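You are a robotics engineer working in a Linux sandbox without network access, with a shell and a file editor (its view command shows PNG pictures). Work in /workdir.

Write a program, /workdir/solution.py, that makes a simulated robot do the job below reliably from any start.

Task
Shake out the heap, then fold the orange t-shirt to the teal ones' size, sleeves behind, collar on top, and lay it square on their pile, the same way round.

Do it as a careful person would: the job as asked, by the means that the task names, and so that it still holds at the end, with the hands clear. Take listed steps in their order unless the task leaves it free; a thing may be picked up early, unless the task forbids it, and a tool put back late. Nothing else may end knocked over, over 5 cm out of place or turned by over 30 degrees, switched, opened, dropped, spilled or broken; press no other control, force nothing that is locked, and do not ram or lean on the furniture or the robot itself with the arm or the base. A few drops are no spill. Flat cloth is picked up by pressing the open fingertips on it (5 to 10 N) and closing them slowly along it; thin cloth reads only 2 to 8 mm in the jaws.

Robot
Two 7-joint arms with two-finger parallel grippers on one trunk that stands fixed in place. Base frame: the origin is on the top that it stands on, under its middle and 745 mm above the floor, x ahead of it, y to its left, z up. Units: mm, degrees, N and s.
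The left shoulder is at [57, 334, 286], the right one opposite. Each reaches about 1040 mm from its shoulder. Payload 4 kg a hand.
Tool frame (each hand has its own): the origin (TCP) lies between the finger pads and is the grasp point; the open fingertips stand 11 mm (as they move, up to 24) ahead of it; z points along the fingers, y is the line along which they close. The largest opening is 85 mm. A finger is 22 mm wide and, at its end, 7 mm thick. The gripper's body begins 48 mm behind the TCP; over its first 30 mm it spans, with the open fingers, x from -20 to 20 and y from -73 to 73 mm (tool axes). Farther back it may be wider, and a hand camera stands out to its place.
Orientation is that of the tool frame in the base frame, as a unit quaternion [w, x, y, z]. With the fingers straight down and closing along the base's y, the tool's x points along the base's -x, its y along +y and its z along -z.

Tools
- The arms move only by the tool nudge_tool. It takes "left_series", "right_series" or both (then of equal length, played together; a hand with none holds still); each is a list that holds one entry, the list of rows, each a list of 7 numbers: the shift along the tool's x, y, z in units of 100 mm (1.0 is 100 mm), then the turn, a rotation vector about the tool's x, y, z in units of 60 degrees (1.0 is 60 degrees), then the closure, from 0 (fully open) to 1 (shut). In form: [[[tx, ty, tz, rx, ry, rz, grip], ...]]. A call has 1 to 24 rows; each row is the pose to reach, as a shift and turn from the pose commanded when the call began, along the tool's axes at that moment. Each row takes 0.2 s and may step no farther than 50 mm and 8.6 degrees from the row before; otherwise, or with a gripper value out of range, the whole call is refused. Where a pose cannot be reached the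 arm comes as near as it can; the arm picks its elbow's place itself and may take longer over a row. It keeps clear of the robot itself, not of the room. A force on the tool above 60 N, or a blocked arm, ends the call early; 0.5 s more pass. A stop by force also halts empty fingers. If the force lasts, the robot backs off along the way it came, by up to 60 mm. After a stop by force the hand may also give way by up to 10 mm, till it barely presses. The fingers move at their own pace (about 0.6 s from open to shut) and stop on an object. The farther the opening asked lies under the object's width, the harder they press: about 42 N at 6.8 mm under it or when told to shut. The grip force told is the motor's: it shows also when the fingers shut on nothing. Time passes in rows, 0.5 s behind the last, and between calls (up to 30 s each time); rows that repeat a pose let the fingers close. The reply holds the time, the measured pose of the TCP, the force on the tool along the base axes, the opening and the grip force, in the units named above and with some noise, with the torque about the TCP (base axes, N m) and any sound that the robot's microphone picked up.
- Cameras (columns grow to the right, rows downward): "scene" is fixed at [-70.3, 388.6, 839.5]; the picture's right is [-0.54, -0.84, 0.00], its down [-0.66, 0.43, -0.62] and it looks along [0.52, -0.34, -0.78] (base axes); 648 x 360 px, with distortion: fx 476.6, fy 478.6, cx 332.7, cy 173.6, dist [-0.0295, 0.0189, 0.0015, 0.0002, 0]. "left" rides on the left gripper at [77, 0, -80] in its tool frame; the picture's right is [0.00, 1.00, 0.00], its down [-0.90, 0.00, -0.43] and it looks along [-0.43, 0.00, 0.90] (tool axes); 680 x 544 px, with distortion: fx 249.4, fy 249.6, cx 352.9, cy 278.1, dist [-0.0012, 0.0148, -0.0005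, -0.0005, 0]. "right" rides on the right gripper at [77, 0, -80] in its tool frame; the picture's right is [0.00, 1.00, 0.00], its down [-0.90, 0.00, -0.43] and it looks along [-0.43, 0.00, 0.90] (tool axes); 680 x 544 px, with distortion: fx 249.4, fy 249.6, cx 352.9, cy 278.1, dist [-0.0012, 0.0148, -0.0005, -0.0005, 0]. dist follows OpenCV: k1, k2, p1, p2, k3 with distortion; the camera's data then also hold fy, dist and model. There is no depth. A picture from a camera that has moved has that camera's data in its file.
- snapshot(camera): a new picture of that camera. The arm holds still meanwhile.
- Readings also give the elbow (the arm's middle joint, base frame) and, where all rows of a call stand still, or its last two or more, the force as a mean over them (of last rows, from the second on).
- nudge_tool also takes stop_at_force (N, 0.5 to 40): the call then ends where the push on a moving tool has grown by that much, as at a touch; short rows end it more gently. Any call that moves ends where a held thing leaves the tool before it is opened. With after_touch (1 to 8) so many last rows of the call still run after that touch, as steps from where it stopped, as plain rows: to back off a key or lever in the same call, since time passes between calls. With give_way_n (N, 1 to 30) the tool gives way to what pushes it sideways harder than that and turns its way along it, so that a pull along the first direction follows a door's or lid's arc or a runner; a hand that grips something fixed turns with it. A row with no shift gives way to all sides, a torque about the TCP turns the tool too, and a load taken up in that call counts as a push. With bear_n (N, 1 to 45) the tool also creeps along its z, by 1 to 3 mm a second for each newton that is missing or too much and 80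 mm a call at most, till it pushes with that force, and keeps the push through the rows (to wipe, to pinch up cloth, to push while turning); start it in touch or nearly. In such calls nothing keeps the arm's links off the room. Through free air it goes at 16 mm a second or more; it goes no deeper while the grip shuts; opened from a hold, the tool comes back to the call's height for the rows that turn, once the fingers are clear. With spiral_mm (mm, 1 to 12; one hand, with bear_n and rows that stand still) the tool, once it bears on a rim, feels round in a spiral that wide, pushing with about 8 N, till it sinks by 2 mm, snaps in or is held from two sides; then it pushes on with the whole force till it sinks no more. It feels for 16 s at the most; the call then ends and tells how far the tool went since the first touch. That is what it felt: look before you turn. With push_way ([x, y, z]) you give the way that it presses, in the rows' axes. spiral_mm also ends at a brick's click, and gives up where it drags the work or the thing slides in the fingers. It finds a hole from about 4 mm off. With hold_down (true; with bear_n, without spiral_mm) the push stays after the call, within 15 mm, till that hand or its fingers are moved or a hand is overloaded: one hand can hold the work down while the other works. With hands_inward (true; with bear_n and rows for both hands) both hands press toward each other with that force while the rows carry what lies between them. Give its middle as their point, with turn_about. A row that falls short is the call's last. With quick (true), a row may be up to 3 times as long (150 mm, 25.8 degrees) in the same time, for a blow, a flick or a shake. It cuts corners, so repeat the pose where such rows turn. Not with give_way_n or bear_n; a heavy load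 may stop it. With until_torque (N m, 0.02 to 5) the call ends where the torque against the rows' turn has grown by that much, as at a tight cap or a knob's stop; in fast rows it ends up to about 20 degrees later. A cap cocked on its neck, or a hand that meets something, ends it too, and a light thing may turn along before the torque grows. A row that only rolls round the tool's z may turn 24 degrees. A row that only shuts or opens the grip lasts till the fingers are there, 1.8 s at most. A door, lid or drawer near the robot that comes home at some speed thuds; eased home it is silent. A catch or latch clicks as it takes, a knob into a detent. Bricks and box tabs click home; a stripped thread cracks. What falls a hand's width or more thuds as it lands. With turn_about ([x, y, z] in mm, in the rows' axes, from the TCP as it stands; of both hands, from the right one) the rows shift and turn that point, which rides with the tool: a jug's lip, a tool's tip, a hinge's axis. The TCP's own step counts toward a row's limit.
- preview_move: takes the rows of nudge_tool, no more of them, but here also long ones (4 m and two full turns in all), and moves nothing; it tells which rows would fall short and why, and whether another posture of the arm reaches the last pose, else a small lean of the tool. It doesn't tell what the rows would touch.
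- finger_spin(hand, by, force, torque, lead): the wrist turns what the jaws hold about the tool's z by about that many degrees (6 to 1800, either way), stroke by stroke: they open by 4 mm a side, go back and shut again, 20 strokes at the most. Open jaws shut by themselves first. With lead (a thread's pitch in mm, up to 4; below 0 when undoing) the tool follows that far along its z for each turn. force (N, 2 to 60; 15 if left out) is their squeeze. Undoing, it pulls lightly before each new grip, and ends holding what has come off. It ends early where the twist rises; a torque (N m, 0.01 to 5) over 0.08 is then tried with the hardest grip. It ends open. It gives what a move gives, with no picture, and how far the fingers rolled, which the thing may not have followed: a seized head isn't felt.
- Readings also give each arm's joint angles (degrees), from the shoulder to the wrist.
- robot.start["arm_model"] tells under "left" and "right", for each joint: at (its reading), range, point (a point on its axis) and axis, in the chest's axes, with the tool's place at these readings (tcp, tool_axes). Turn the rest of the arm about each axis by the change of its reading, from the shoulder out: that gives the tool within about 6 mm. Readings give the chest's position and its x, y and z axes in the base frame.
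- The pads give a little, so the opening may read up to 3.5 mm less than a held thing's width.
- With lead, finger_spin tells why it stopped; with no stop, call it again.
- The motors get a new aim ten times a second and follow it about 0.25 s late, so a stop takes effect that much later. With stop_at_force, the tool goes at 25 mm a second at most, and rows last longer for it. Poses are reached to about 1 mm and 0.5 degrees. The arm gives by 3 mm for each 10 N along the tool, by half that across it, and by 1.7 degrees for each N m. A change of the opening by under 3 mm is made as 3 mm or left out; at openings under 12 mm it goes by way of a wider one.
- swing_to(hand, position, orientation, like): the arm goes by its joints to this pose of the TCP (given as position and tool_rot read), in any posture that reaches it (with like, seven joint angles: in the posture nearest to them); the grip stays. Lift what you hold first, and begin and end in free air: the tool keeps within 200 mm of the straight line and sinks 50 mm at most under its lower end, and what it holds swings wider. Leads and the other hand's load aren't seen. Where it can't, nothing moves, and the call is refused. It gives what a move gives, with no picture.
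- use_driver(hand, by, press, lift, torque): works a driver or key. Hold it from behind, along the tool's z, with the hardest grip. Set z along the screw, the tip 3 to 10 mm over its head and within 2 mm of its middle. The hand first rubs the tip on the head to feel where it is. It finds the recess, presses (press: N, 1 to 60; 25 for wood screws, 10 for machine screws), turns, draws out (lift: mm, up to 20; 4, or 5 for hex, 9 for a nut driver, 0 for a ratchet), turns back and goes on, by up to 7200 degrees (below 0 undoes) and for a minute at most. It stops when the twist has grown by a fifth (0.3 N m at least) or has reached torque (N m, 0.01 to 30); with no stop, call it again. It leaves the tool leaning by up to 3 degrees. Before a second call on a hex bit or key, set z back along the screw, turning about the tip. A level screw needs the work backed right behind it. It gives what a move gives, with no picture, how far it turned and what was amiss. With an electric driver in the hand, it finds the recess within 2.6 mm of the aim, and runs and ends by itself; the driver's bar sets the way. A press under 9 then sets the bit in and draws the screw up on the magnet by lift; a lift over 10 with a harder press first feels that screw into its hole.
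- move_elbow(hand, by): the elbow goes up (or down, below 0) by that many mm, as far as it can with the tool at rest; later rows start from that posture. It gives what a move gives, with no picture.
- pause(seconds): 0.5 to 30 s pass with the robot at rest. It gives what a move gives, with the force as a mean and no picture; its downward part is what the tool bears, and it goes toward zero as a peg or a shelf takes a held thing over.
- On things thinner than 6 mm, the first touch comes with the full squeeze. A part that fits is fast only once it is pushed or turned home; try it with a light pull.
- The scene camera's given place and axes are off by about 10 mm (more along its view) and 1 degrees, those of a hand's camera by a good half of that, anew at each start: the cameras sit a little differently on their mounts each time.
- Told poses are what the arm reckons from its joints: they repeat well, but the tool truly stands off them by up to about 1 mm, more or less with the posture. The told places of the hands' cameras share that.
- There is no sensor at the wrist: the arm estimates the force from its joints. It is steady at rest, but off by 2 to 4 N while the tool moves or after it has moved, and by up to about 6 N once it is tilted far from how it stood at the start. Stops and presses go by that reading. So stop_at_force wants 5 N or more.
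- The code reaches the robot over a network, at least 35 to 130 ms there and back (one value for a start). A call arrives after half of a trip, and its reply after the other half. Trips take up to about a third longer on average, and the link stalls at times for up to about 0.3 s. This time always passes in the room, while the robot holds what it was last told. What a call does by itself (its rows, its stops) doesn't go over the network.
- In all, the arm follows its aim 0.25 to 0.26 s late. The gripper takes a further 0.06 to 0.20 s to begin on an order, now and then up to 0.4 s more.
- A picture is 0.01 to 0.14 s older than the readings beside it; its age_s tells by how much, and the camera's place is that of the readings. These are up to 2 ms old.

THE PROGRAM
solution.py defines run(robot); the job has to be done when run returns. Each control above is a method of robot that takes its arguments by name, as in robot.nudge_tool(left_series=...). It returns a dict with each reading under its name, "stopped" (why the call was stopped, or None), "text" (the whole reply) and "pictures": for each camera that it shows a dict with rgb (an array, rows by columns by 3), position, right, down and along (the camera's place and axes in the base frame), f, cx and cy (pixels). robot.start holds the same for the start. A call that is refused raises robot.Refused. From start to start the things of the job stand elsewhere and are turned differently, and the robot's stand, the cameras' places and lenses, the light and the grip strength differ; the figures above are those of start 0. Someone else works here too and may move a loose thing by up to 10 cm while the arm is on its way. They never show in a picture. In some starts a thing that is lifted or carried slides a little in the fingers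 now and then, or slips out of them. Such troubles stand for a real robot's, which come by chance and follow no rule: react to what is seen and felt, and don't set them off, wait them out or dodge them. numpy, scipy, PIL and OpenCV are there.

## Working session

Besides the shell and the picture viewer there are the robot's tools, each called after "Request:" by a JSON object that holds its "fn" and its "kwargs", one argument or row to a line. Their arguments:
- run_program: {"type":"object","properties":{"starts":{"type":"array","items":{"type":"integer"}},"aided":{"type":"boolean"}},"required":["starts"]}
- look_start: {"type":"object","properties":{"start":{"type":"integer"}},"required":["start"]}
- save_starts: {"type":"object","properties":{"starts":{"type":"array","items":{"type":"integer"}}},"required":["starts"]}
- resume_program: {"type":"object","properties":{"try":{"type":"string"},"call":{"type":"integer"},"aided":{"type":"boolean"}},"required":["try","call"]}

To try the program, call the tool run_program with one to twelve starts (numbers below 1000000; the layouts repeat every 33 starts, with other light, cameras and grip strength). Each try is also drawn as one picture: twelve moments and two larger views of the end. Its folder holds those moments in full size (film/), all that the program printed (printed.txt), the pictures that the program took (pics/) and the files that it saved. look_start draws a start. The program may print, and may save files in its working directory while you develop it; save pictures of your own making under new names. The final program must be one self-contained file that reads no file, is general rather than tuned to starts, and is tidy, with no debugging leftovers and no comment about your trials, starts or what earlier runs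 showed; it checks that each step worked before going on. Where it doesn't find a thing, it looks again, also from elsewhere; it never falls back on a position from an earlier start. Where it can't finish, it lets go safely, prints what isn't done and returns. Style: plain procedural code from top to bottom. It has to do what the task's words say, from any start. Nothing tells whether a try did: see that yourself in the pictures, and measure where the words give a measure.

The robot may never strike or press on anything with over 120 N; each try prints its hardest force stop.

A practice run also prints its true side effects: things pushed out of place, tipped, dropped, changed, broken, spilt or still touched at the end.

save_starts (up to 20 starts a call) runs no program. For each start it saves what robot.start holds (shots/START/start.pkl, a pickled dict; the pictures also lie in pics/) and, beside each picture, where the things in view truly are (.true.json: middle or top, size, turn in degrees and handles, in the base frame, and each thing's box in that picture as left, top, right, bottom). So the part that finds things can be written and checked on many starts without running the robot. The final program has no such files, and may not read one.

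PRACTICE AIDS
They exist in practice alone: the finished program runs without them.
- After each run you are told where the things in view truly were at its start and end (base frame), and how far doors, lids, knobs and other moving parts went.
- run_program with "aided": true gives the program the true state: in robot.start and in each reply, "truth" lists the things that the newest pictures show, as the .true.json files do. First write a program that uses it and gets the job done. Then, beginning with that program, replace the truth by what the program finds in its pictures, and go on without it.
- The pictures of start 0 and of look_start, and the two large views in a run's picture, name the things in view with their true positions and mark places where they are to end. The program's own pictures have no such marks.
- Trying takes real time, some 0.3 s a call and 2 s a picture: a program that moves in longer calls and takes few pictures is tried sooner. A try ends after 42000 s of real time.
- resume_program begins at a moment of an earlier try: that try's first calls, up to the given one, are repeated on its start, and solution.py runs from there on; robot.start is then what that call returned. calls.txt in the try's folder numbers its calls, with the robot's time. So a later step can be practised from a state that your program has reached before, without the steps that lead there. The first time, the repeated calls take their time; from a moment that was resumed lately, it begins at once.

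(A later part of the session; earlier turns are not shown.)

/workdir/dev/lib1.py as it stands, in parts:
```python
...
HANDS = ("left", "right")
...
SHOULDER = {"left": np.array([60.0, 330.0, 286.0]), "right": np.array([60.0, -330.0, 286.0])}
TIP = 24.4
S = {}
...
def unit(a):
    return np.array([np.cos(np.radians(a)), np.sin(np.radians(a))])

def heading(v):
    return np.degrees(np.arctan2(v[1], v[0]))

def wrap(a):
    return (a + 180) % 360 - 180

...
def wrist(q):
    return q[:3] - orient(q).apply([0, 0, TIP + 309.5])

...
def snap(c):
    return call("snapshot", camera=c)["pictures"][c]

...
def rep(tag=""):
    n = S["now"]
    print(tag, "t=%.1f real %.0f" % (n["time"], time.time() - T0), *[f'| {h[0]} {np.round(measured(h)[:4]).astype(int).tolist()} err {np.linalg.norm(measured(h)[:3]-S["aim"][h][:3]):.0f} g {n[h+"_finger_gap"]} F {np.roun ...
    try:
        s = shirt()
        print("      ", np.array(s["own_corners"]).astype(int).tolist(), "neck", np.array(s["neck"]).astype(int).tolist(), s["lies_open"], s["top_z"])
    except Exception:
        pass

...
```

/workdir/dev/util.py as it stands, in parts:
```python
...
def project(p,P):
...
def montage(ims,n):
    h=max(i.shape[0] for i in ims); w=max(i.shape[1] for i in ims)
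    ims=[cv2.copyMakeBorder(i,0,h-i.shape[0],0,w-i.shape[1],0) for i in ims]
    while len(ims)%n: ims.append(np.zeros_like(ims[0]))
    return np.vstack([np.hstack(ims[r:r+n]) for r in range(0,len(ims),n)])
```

View /workdir/pics/v.png

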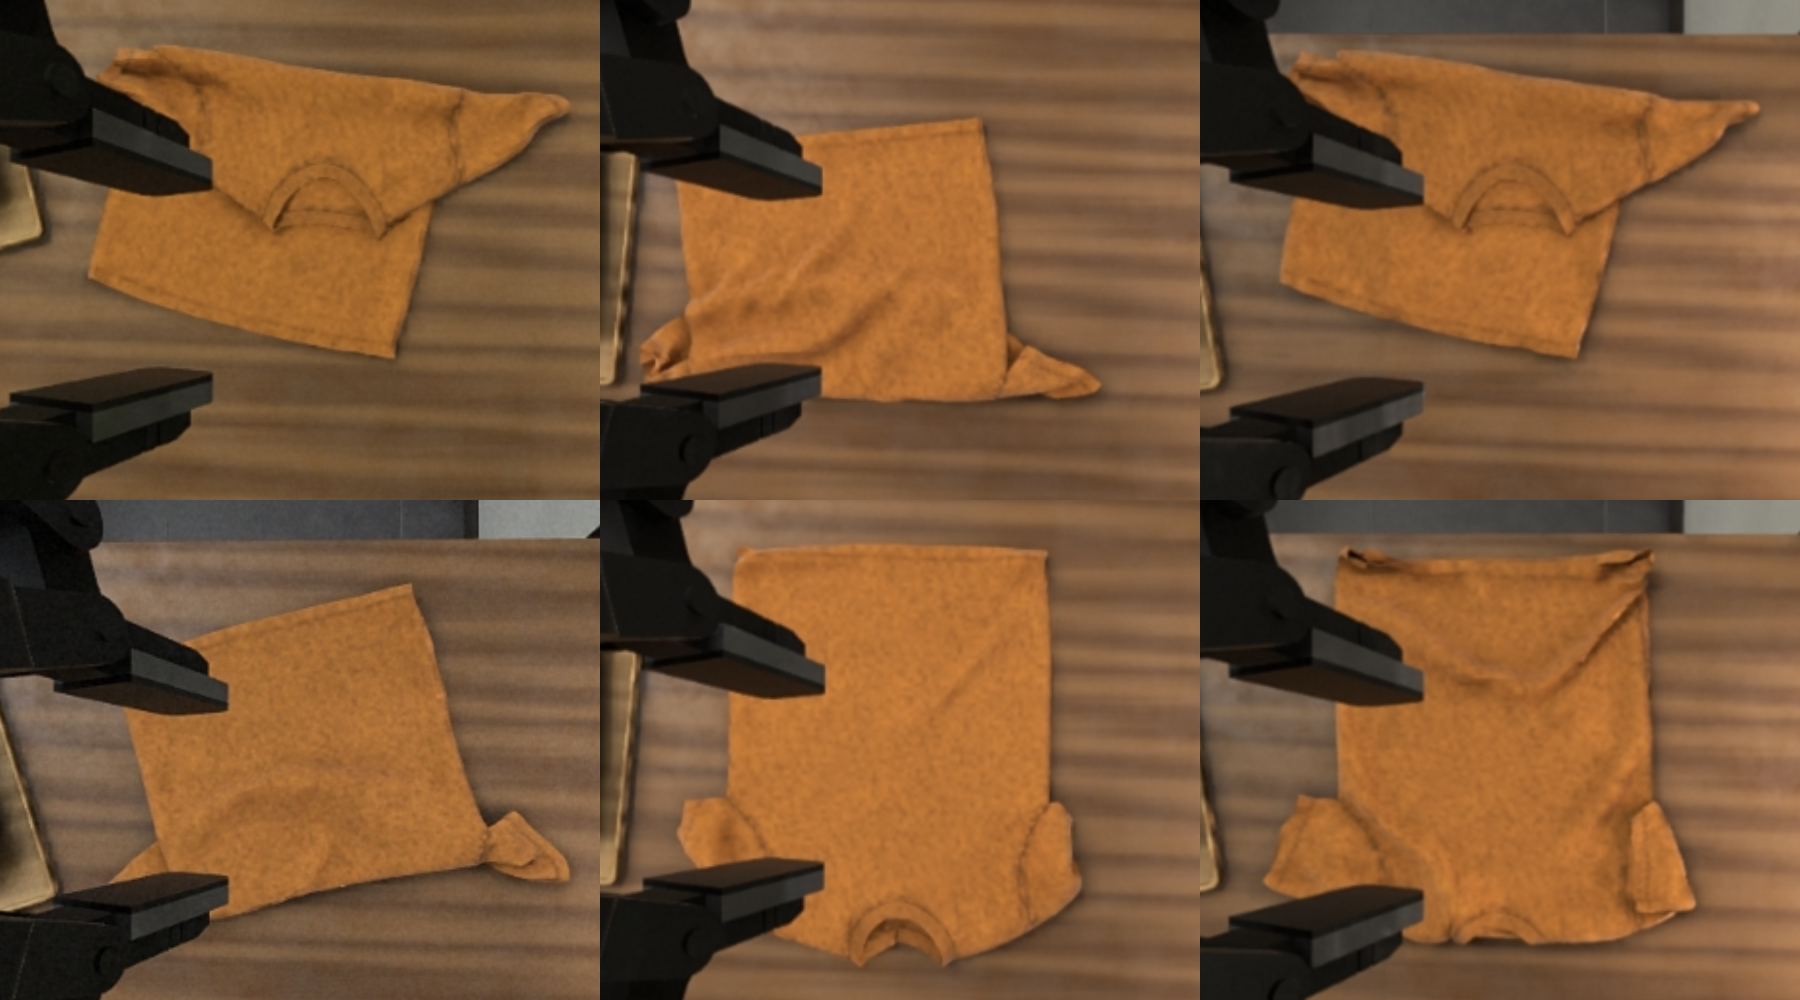

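```bash
cd /workdir
cat > dev/tables.py <<'EOF'
import sys; sys.path.insert(0,'dev')
from util import *
out={}
for i in range(33):
    d=pickle.load(open(f'shots/{i}/start.pkl','rb'))
    best=None
    for a in [0,-45]:
        u=np.array([np.cos(np.radians(a)),np.sin(np.radians(a)),0]); v=np.array([-u[1],u[0],0])
        g=np.arange(-900,900,5.); U,V=np.meshgrid(g,g,indexing='ij'); P=U[...,None]*u+V[...,None]*v
        sc=np.zeros(U.shape,np.float32)
        for c,p in d['pictures'].items():
            hsv=cv2.cvtColor(cv2.GaussianBlur(p['rgb'],(0,0),1),cv2.COLOR_RGB2HSV)
            m=np.where((hsv[...,1]>85)&(hsv[...,2]>60),1,-0.6).astype(np.float32)
            if c!='scene': m[325:]*=(hsv[325:,:,2]>50)
            uv=project(p,P).astype(np.float32); sc+=cv2.remap(m,uv[...,0],uv[...,1],cv2.INTER_LINEAR)
        b=cv2.boxFilter(sc,-1,(220,164),normalize=False,borderType=cv2.BORDER_CONSTANT)
        k=np.unravel_index(b.argmax(),b.shape)
        if best is None or b.max()>best[0]: best=(b.max(),a,g[k[0]]+410,g[k[1]]+550)
    t={}
    for c in ['scene','left','right']:
        for th in json.load(open(f'shots/{i}/pics/000_{c}.true.json'))['things']: t.setdefault(th['name'],th)
    out[i]=dict(a=best[1],front=best[2],left=best[3],tray=t['linen tray']['centre'][:2],yaw=t['linen tray']['yaw'],heap=t['orange t-shirt']['centre'][:2],ends=[c[:2] for c in t['orange t-shirt']['own_corners'][2:]])
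json.dump(out,open('dev/layouts.json','w'))
print([(i,o['a'],int(o['front']),int(o['left'])) for i,o in out.items()])
ims=[]
for i,o in sorted(out.items(),key=lambda kv:kv[1]['a']):
    im=np.zeros((230,290,3),np.uint8); a=np.radians(o['a']); u=np.array([np.cos(a),np.sin(a)]); v=np.array([-u[1],u[0]])
    px=lambda p:(int((o['left']+30-np.dot(p,v))/4),int((o['front']+50-np.dot(p,u))/4))
    cv2.rectangle(im,(7,12),(282,217),(50,80,120),-1)
    for p in [(0,0),(60,330),(60,-330)]: cv2.circle(im,px(p),12,(255,255,255),-1)
    b=np.radians(o['yaw']); e=np.array([np.cos(b),np.sin(b)]); f=np.array([-e[1],e[0]])
    cv2.fillPoly(im,[np.array([px(o['tray']+e*125*s+f*145*t) for s,t in [(1,1),(1,-1),(-1,-1),(-1,1)]])],(150,150,0))
    cv2.circle(im,px(o['heap']),25,(0,128,255),1)
    for q in o['ends']: cv2.circle(im,px(q),3,(0,128,255),-1)
    cv2.putText(im,str(i),(235,210),0,0.8,(0,255,255),2); ims.append(im)
im=np.zeros((230,290,3),np.uint8)
sh=np.array([(-158,0),(-158,240),(-185,215),(-240,290),(-132,375),(-55,415),(55,415),(132,375),(240,290),(185,215),(158,240),(158,0)])
cv2.fillPoly(im,[(sh*[1,-1]/4+[145,170]).astype(int)],(0,128,255)); ims.append(im)
cv2.imwrite('pics/v.png',montage(ims,6))
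EOF
python3 dev/tables.py
```

```text
[(0, -45, 390, 725), (1, 0, 645, 580), (2, -45, 490, 615), (3, -45, 515, 620), (4, -45, 490, 735), (5, -45, 475, 630), (6, 0, 600, 585), (7, -45, 445, 715), (8, 0, 690, 430), (9, 0, 545, 575), (10, 0, 550, 635), (11, -45, 550, 685), (12, 0, 595, 415), (13, 0, 655, 620), (14, 0, 690, 575), (15, -45, 570, 555), (16, 0, 595, 510), (17, -45, 545, 670), (18, 0, 545, 620), (19, 0, 600, 555), (20, 0, 500, 640), (21, 0, 760, 480), (22, -45, 445, 525), (23, -45, 495, 550), (24, 0, 650, 575), (25, -45, 495, 730), (26, 0, 590, 535), (27, 0, 560, 560), (28, 0, 640, 470), (29, 0, 640, 540), (30, 0, 590, 630), (31, 0, 600, 625), (32, -45, 390, 740)]
```

View /workdir/pics/v.png

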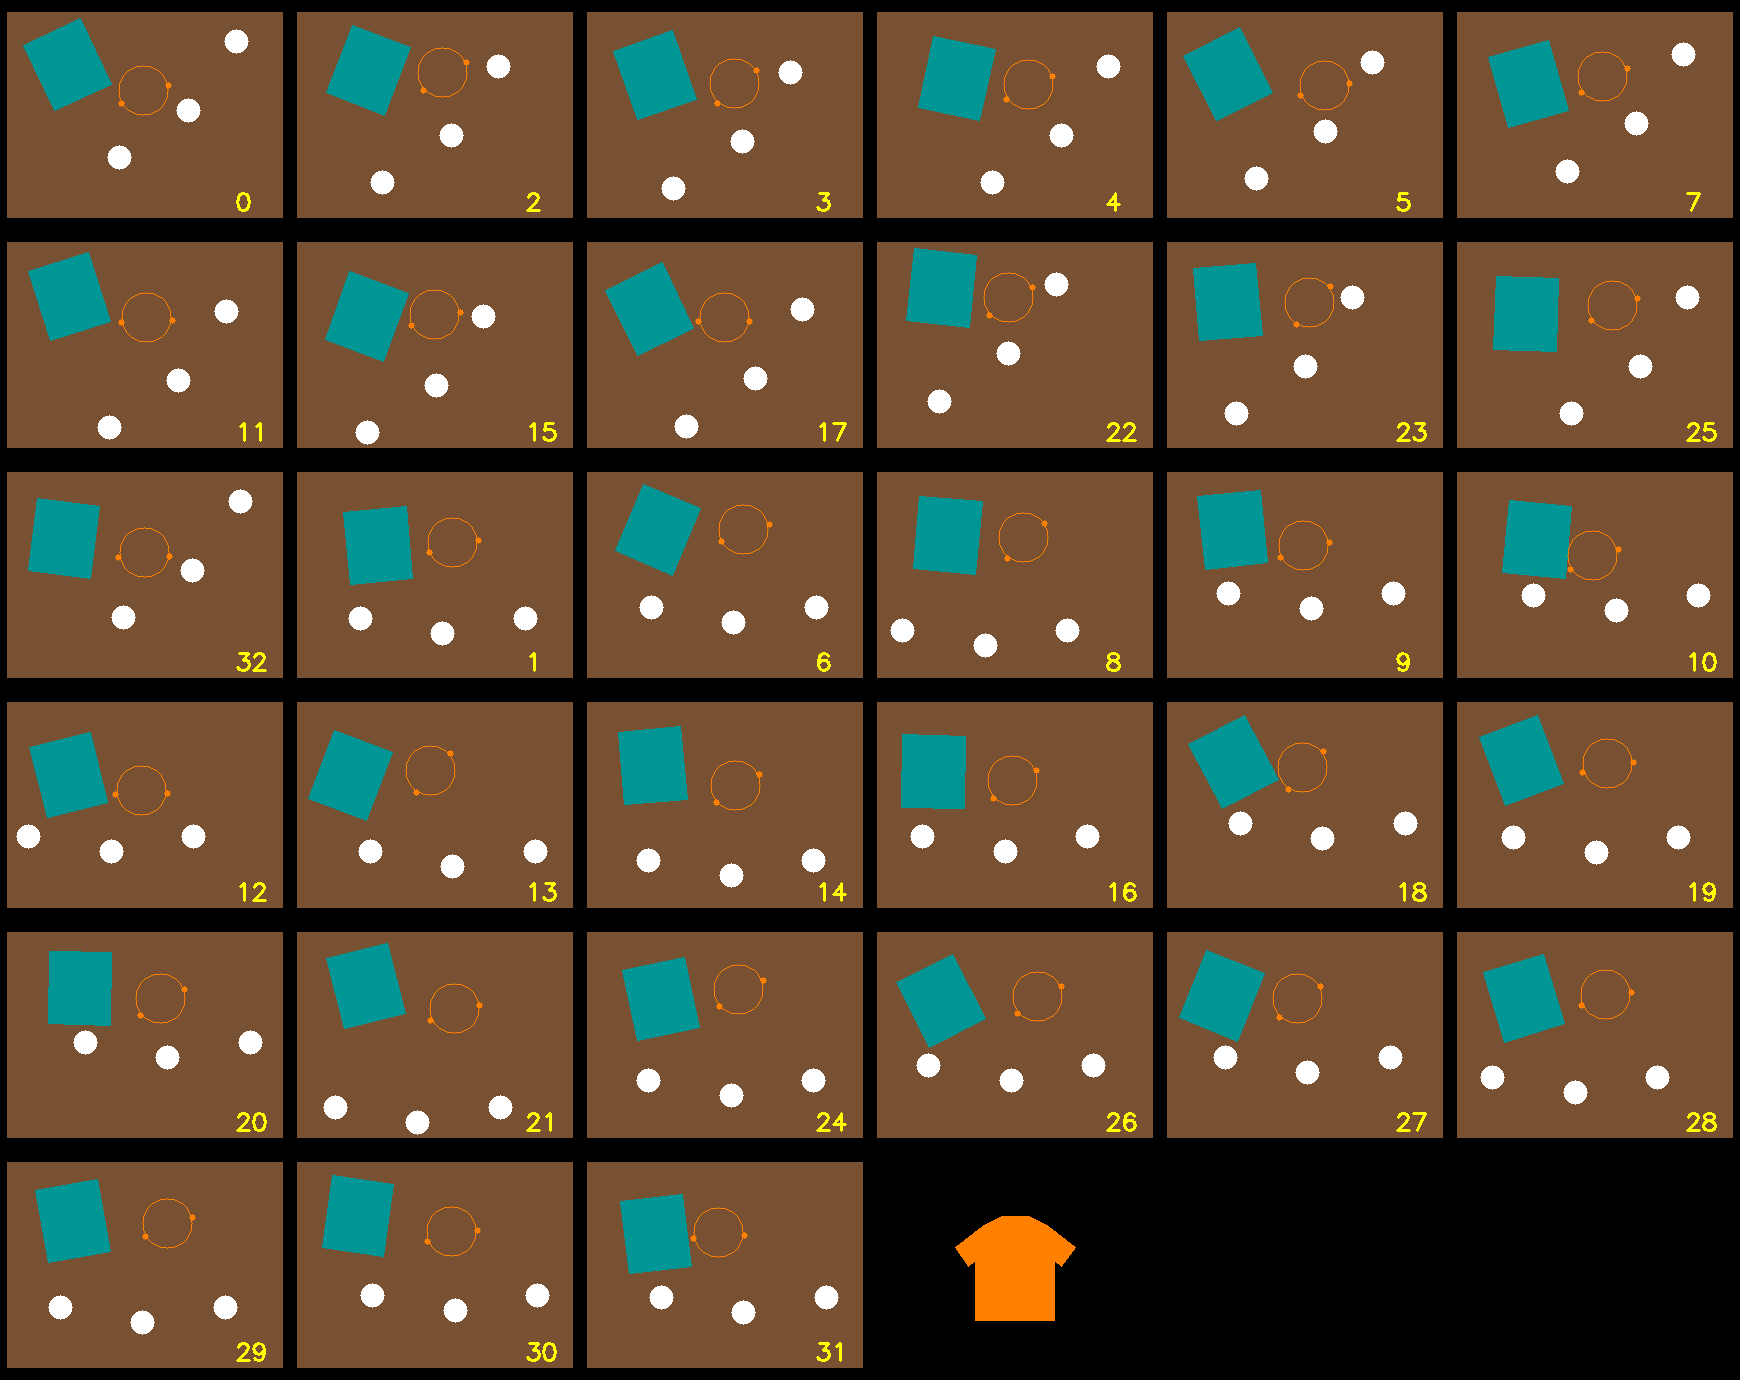

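```bash
cd /workdir
python3 -c "
import sys; sys.path.insert(0,'dev')
from util import *
from scipy.spatial.transform import Rotation as Rot
def hit(i,u,v):
    p=pickle.load(open(f'shots/{i}/start.pkl','rb'))['pictures']['scene']
    d=p['along']+p['right']*(u-p['cx'])/p['f']+p['down']*(v-p['cy'])/p['fy']
    return np.round(p['position']-d*p['position'][1]/d[1])
for a in [(7,455,195),(7,510,0),(2,295,118),(2,262,0),(7,420,208),(7,480,180),(2,322,132),(2,270,115),(3,398,0),(23,462,230),(23,520,55)]: print(a,hit(*a))
ims=[]
for i,h in [(21,'left'),(7,'right'),(23,'right'),(1,'right'),(6,'left'),(9,'right')]:
    d=pickle.load(open(f'shots/{i}/start.pkl','rb')); p=d['pictures']['scene']
    w,x,y,z=d[h+'_tool_rot']; R=Rot.from_quat([x,y,z,w])
    A,Z=np.meshgrid(np.arange(-140,140,1.),np.arange(-380,40,1.))
    L=np.stack([A,0*A,Z],-1) if i not in (6,9) else np.stack([0*A,A,Z],-1)
    uv=project(p,R.apply(L.reshape(-1,3)).reshape(L.shape)+d[h+'_position']).astype(np.float32)
    im=cv2.remap(p['rgb'],uv[...,0],uv[...,1],cv2.INTER_LINEAR)[:,:,::-1]; im=(255*(im/255)**.55).astype(np.uint8).copy()
    for a in range(-100,101,50):
        for z in range(-350,1,50): cv2.circle(im,(a+140,z+380),1,(0,0,255),-1)
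    ims.append(im)
cv2.imwrite('pics/v.png',montage(ims,6))
"
```

```text
(7, 455, 195) [ -0.   0. 104.]
(7, 510, 0) [-60.   0. 486.]
(2, 295, 118) [ 21.   0. 145.]
(2, 262, 0) [-65.   0. 417.]
(7, 420, 208) [111.   0. 126.]
(7, 480, 180) [-86.   0. 103.]
(2, 322, 132) [108.  -0. 135.]
(2, 270, 115) [-69.   0. 125.]
(3, 398, 0) [-144.   -0.  540.]
(23, 462, 230) [ 21.   0. 132.]
(23, 520, 55) [-54.   0. 472.]
```

View /workdir/pics/v.png

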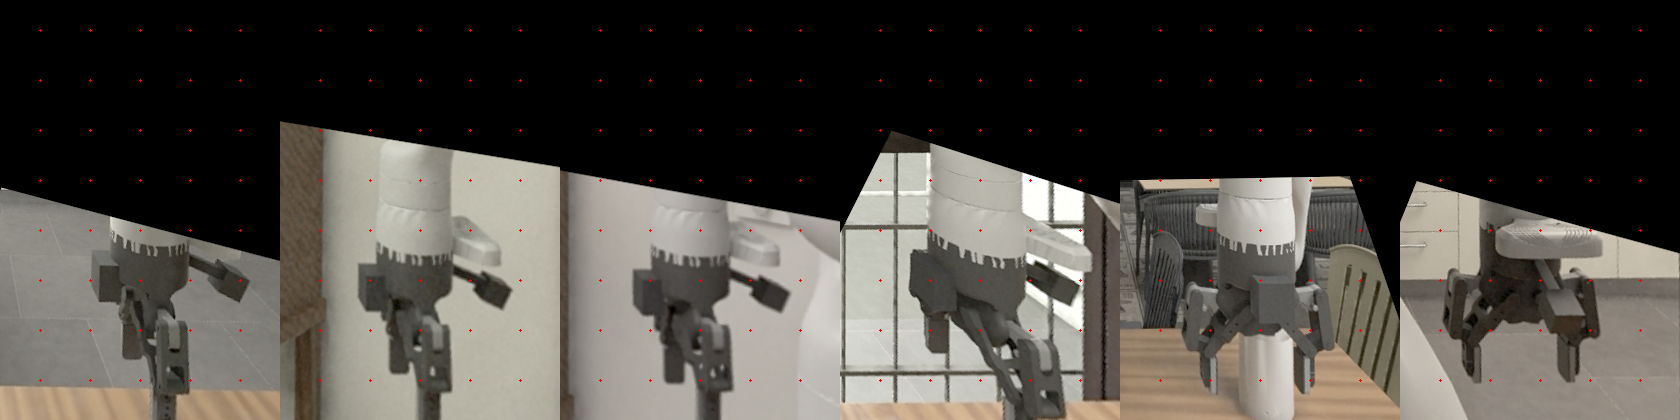

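```bash
cd /workdir
cat > dev/plan.py <<'EOF'

# Balls that cover a hand: place in the tool frame, share of the opening added to y, radius.
HAND_BALLS = np.array([
    [0, 4, 8, 0.5, 13], [0, -4, 8, -0.5, 13], [0, 12, -25, 0.5, 18], [0, -12, -25, -0.5, 18],
    [0, 38, -58, 0.21, 19], [0, -38, -58, -0.21, 19], [0, 0, -95, 0, 43], [-38, 0, -95, 0, 26],
    [85, 0, -92, 0, 20], [55, 28, -150, 0, 22], [55, -28, -150, 0, 22], [0, 0, -145, 0, 43],
    [0, 0, -200, 0, 43], [0, 0, -255, 0, 48], [0, 0, -309.5, 0, 60]], np.float32)
RADII = np.r_[HAND_BALLS[:, 4], 46, 46, 48, 66, 52, 52, 52, 52].astype(np.float32)
# Balls that cover the arms' feet and the mast.
POSTS = np.array(
    [[60, s * 330, z, r] for s in (1, -1) for z, r in ((15, 50), (60, 50), (105, 50), (150, 52), (205, 58), (286, 68))]
    + [[0, 0, 30, 52], [45, 0, 115, 32], [0, 0, 110, 36]] + [[35 - 0.21 * z, 0, z, 26] for z in range(160, 800, 55)], np.float32)


def tool_axes(q):
    return Rot.from_rotvec(np.stack([-q[..., 5], q[..., 4], 0 * q[..., 4]], -1).reshape(-1, 3), degrees=True).as_matrix().reshape(q.shape[:-1] + (3, 3))


def box_distance(p, centre, way, half):
    """Signed distance of points in the plane to a rectangle; half is along and across its way."""
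    d = p[..., :2] - centre
    a, b = np.abs(d @ unit(way)) - half[0], np.abs(d @ unit(way + 90)) - half[1]
    return np.hypot(np.maximum(a, 0), np.maximum(b, 0)) + np.minimum(np.maximum(a, b), 0)


def over(x):
    return np.maximum(x, 0) ** 2


def distances(a, b):
    return np.sqrt(np.maximum((a * a).sum(-1)[..., None] + (b * b).sum(-1)[..., None, :] - 2 * a @ np.swapaxes(b, -1, -2), 0))


def arm_strain(h, q, margin):
    """The balls of an arm with its elbow up, and how badly it nears its limits and the fixed things."""
    lean = tool_axes(q)
    c, s = np.cos(np.radians(q[..., 3:4])), np.sin(np.radians(q[..., 3:4]))
    x, y, z = -c * lean[..., 0] - s * lean[..., 1], c * lean[..., 1] - s * lean[..., 0], -lean[..., 2]
    hand = (q[..., :3] - TIP * z)[..., None, :] + HAND_BALLS[:, :4] @ np.stack([x, y, z, y * q[..., 6:7]], -2)
    reach = hand[..., -1, :] - SHOULDER[h]
    far, out = np.linalg.norm(reach, axis=-1), np.hypot(reach[..., 0], reach[..., 1])
    rise = np.arctan2(reach[..., 2], out) + np.arccos(np.clip((421 ** 2 + far ** 2 - 314 ** 2) / (2 * 421 * far), -1, 1))
    upper = 421 * np.stack([np.cos(rise) * reach[..., 0] / out, np.cos(rise) * reach[..., 1] / out, np.sin(rise)], -1)
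    fore = (reach - upper) / 314
    links = [upper + fore * t for t in (235, 160, 85)] + [upper * t for t in (1, 0.8, 0.6, 0.4, 0.2)]
    balls = np.concatenate([hand, SHOULDER[h] + np.stack(links, -2)], -2).astype(np.float32)
    bend = np.degrees(np.arccos(np.clip((fore * z).sum(-1), -1, 1)))
    roll = q[..., 3] - np.degrees(np.arctan2(reach[..., 1], reach[..., 0]))
    roll = roll + wrap(np.degrees(np.arctan2(-(fore * y).sum(-1), -(fore * x).sum(-1))) - roll)
    cost = over(250 + margin - far) + over(far - 710) + over(170 - out) + 16 * over(bend - 112 + margin / 4) + 4 * over(np.abs(roll - 180) - 160 + margin / 2)
    n = len(HAND_BALLS)
    cost += over(RADII[:n, None] + POSTS[:, 3] + margin - distances(balls[..., :n, :], POSTS[:, :3])).max(-1).sum(-1)
    if "table" in S:
        way, front, left, right = S["table"]
        cost += over(right - 20 + RADII - balls[..., :2] @ unit(way + 90)).sum(-1) + over(balls[..., :2] @ unit(way) + RADII - front - 220).sum(-1)
        pile = box_distance(balls[..., 2:9, :], *S["pile"][:2], (115, 95))
        cost += over(RADII[2:9] - np.maximum(pile, balls[..., 2:9, 2] - 45)).sum(-1) + over(RADII[2:9] + 5 - balls[..., 2:9, 2]).sum(-1)
    return balls, cost


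def crowding(a, b, margin):
    return over(RADII[:, None] + RADII + margin - distances(a, b)).max(-1).sum(-1)


def relax(wish, weight, margin, steps):
    """Bend wished paths (choice, frame, hand, pose) clear of trouble; an endless weight pins a value."""
    free = np.isfinite(weight)
    weight = np.where(free, weight, 0)
    probes = np.vstack([np.zeros(7), np.eye(7)[:6] * 0.5])[:, None, None, :]
    smooth = np.array([0.002, 0.002, 0.002, 0.01, 0.02, 0.02, 0])
    q, size, last = wish.copy(), free * np.array([8, 8, 8, 4, 3, 3, 0.0]), 0
    for i in range(steps + 1):
        (a, cost_a), (b, cost_b) = (arm_strain(h, q[:, :, k] + probes, margin) for k, h in enumerate(HANDS))
        cost = np.stack([cost_a + cost_b[0] + crowding(a, b[0], margin), cost_a[0] + cost_b + crowding(a[0], b, margin)], -1)
        off = q - wish
        if i == steps or (i == 0 and cost.max() < 1):
            return q, cost[0, :, 1:, 0].max(1), (weight * off ** 2).sum((1, 2, 3))
        slope = 2 * weight * off
        slope[..., :6] += np.moveaxis(cost[1:] - cost[0], 0, -1) * 2
        kink = 2 * smooth * np.diff(off, axis=1)
        slope[:, 1:] += kink
        slope[:, :-1] -= kink
        sign = np.sign(slope) * (np.abs(slope) > 0.02)
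        size = size * np.where(sign * last < 0, 0.5, np.where(sign * last > 0, 1.15, 1))
        q, last = q - sign * size, sign * (sign * last >= 0)


def plan(paths, margin=14.0, flips=(0, 180)):
    """Ways for the hands to follow two wished paths of poses, best first: (strain, lead-in, poses, hands of the paths)."""
    now = np.array([S["aim"][h] for h in HANDS])
    paths = np.array(paths, float)
    wishes, orders = [], []
    for order in ((0, 1), (1, 0)):
        if (paths[order[0], :, 1] - paths[order[1], :, 1]).mean() < -110:
            continue
        for turn in [(a, b) for a in flips for b in flips]:
            w = np.stack([paths[i] for i in order], 1)
            for k, h in enumerate(HANDS):
                roll = np.mean([q[3] + turn[k] - heading(wrist(q) - SHOULDER[h]) for q in w[:, k]])
                w[:, k, 3] += turn[k] + roll % 360 - roll
            wishes.append(np.concatenate([np.linspace(now, w[0], 5)[:-1], w]))
            orders.append(order)
    wish = np.array(wishes)
    weight = np.full(wish.shape, np.inf)
    weight[:, 1:, :, 4:6] = 0.02
    weight[:, 1:4, :, :4] = 0.002, 0.002, np.inf, 0.005
    q, strain, effort = relax(wish, weight, margin, 24)
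    turning = np.abs(wish[:, 4, :, 3] - now[:, 3]).max(1)
    return [(strain[i], q[i, 1:4], q[i, 4:], orders[i]) for i in np.argsort(5 * strain + effort + 0.15 * turning)]


def find_room(points, weights, grips):
    """Where and which way a shape (along, across) lies best on the free table."""
    way, front, left, right = S["table"]
    best = (np.inf,)
    spots = np.stack(np.meshgrid(np.arange(40, 520, 12.0), np.arange(-300, 300, 12.0)), -1).reshape(-1, 1, 2)
    for a in np.arange(-80, 41, 5.0):
        axes = np.array([unit(a), unit(a + 90)])
        p, g = spots + points @ axes, spots + grips @ axes
        cost = 0.6 * over(p @ unit(way) - front + 15) + over(right + 60 - p @ unit(way + 90))
        pile = box_distance(p, *S["pile"][:2], (115, 95))
        cost += 0.1 * over(np.minimum(60 - pile, 70)) + 0.7 * over(np.minimum(25 - pile, 70))
        hand = 0.02 * over(right + 130 - g @ unit(way + 90))
        for post in ((0, 0), (60, 330), (60, -330)):
            cost += 2 * over(70 - np.linalg.norm(p - post, axis=-1))
        for post, near, easy in (((25, 0), 100, 150), ((60, 330), 115, 250), ((60, -330), 115, 250)):
            d = np.linalg.norm(g - post, axis=-1)
            hand += 2 * over(near - d) + 0.02 * over(easy - d)
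        total = cost @ weights + hand.sum(1) + 0.05 * (a - way) ** 2 + 0.001 * ((spots[:, 0] - (350, 0)) ** 2).sum(1)
        best = min(best, (total.min(), a, *spots[total.argmin(), 0]))
    return np.array(best[2:]), best[1], best[0]


def flat_room():
    body = [(a, b) for a in np.linspace(-207, 150, 8) for b in (-158, 158)] + [(a, b) for a in (-207, -150, 185) for b in np.linspace(-105, 105, 5)]
    sleeves = [(a, s * b) for s in (1, -1) for a, b in ((20, 190), (85, 215))]
    return find_room(np.array(body + sleeves), np.r_[np.ones(len(body)), np.full(4, 0.2)], np.array([(-192, 145), (-192, -145), (-50, -145), (-50, 145), (110, 150), (110, -150)]))
EOF
cat > dev/t1.py <<'EOF'
import sys; sys.path.insert(0,'dev')
from util import *
exec(open('dev/lib1.py').read()+open('dev/plan.py').read())
L=json.load(open('dev/layouts.json')); ims=[]
sh=np.array([(-158,0),(-158,240),(-185,215),(-240,290),(-132,375),(-55,415),(55,415),(132,375),(240,290),(185,215),(158,240),(158,0)])[:,::-1]-[207,0]
for i,o in sorted(L.items(),key=lambda kv:kv[1]['a']):
    o['front']-=45
    S['table']=(o['a'],o['front'],o['left'],o['left']-1090); S['pile']=(np.array(o['tray']),o['yaw']-90)
    t=time.time(); c,a,cost=flat_room(); t=time.time()-t
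    im=np.zeros((170,290,3),np.uint8); u=unit(o['a']); v=unit(o['a']+90)
    px=lambda p:(int((o['left']+30-np.dot(p,v))/4),int((o['front']+50-np.dot(p,u))/4))
    cv2.rectangle(im,(7,12),(282,217),(50,80,120),-1)
    e=unit(o['yaw']); f=unit(o['yaw']+90)
    for k,col in((0,(100,170,200)),(30,(150,150,0))): cv2.fillPoly(im,[np.array([px(o['tray']+e*(125-k)*s+f*(145-k)*t) for s,t in [(1,1),(1,-1),(-1,-1),(-1,1)]])],col)
    for p in [(0,0),(60,330),(60,-330)]: cv2.circle(im,px(p),12,(255,255,255),-1)
    cv2.polylines(im,[np.array([px(c+p[0]*unit(a)+p[1]*unit(a+90)) for p in sh])],True,(0,128,255),2)
    cv2.putText(im,f'{i} {a:.0f} {cost:.0f}',(140,165),0,0.55,(0,255,255),2); ims.append(im)
print(t); cv2.imwrite('pics/v.png',montage(ims[:30],5))
EOF
python3 dev/t1.py
```

```text
0.33719587326049805
```

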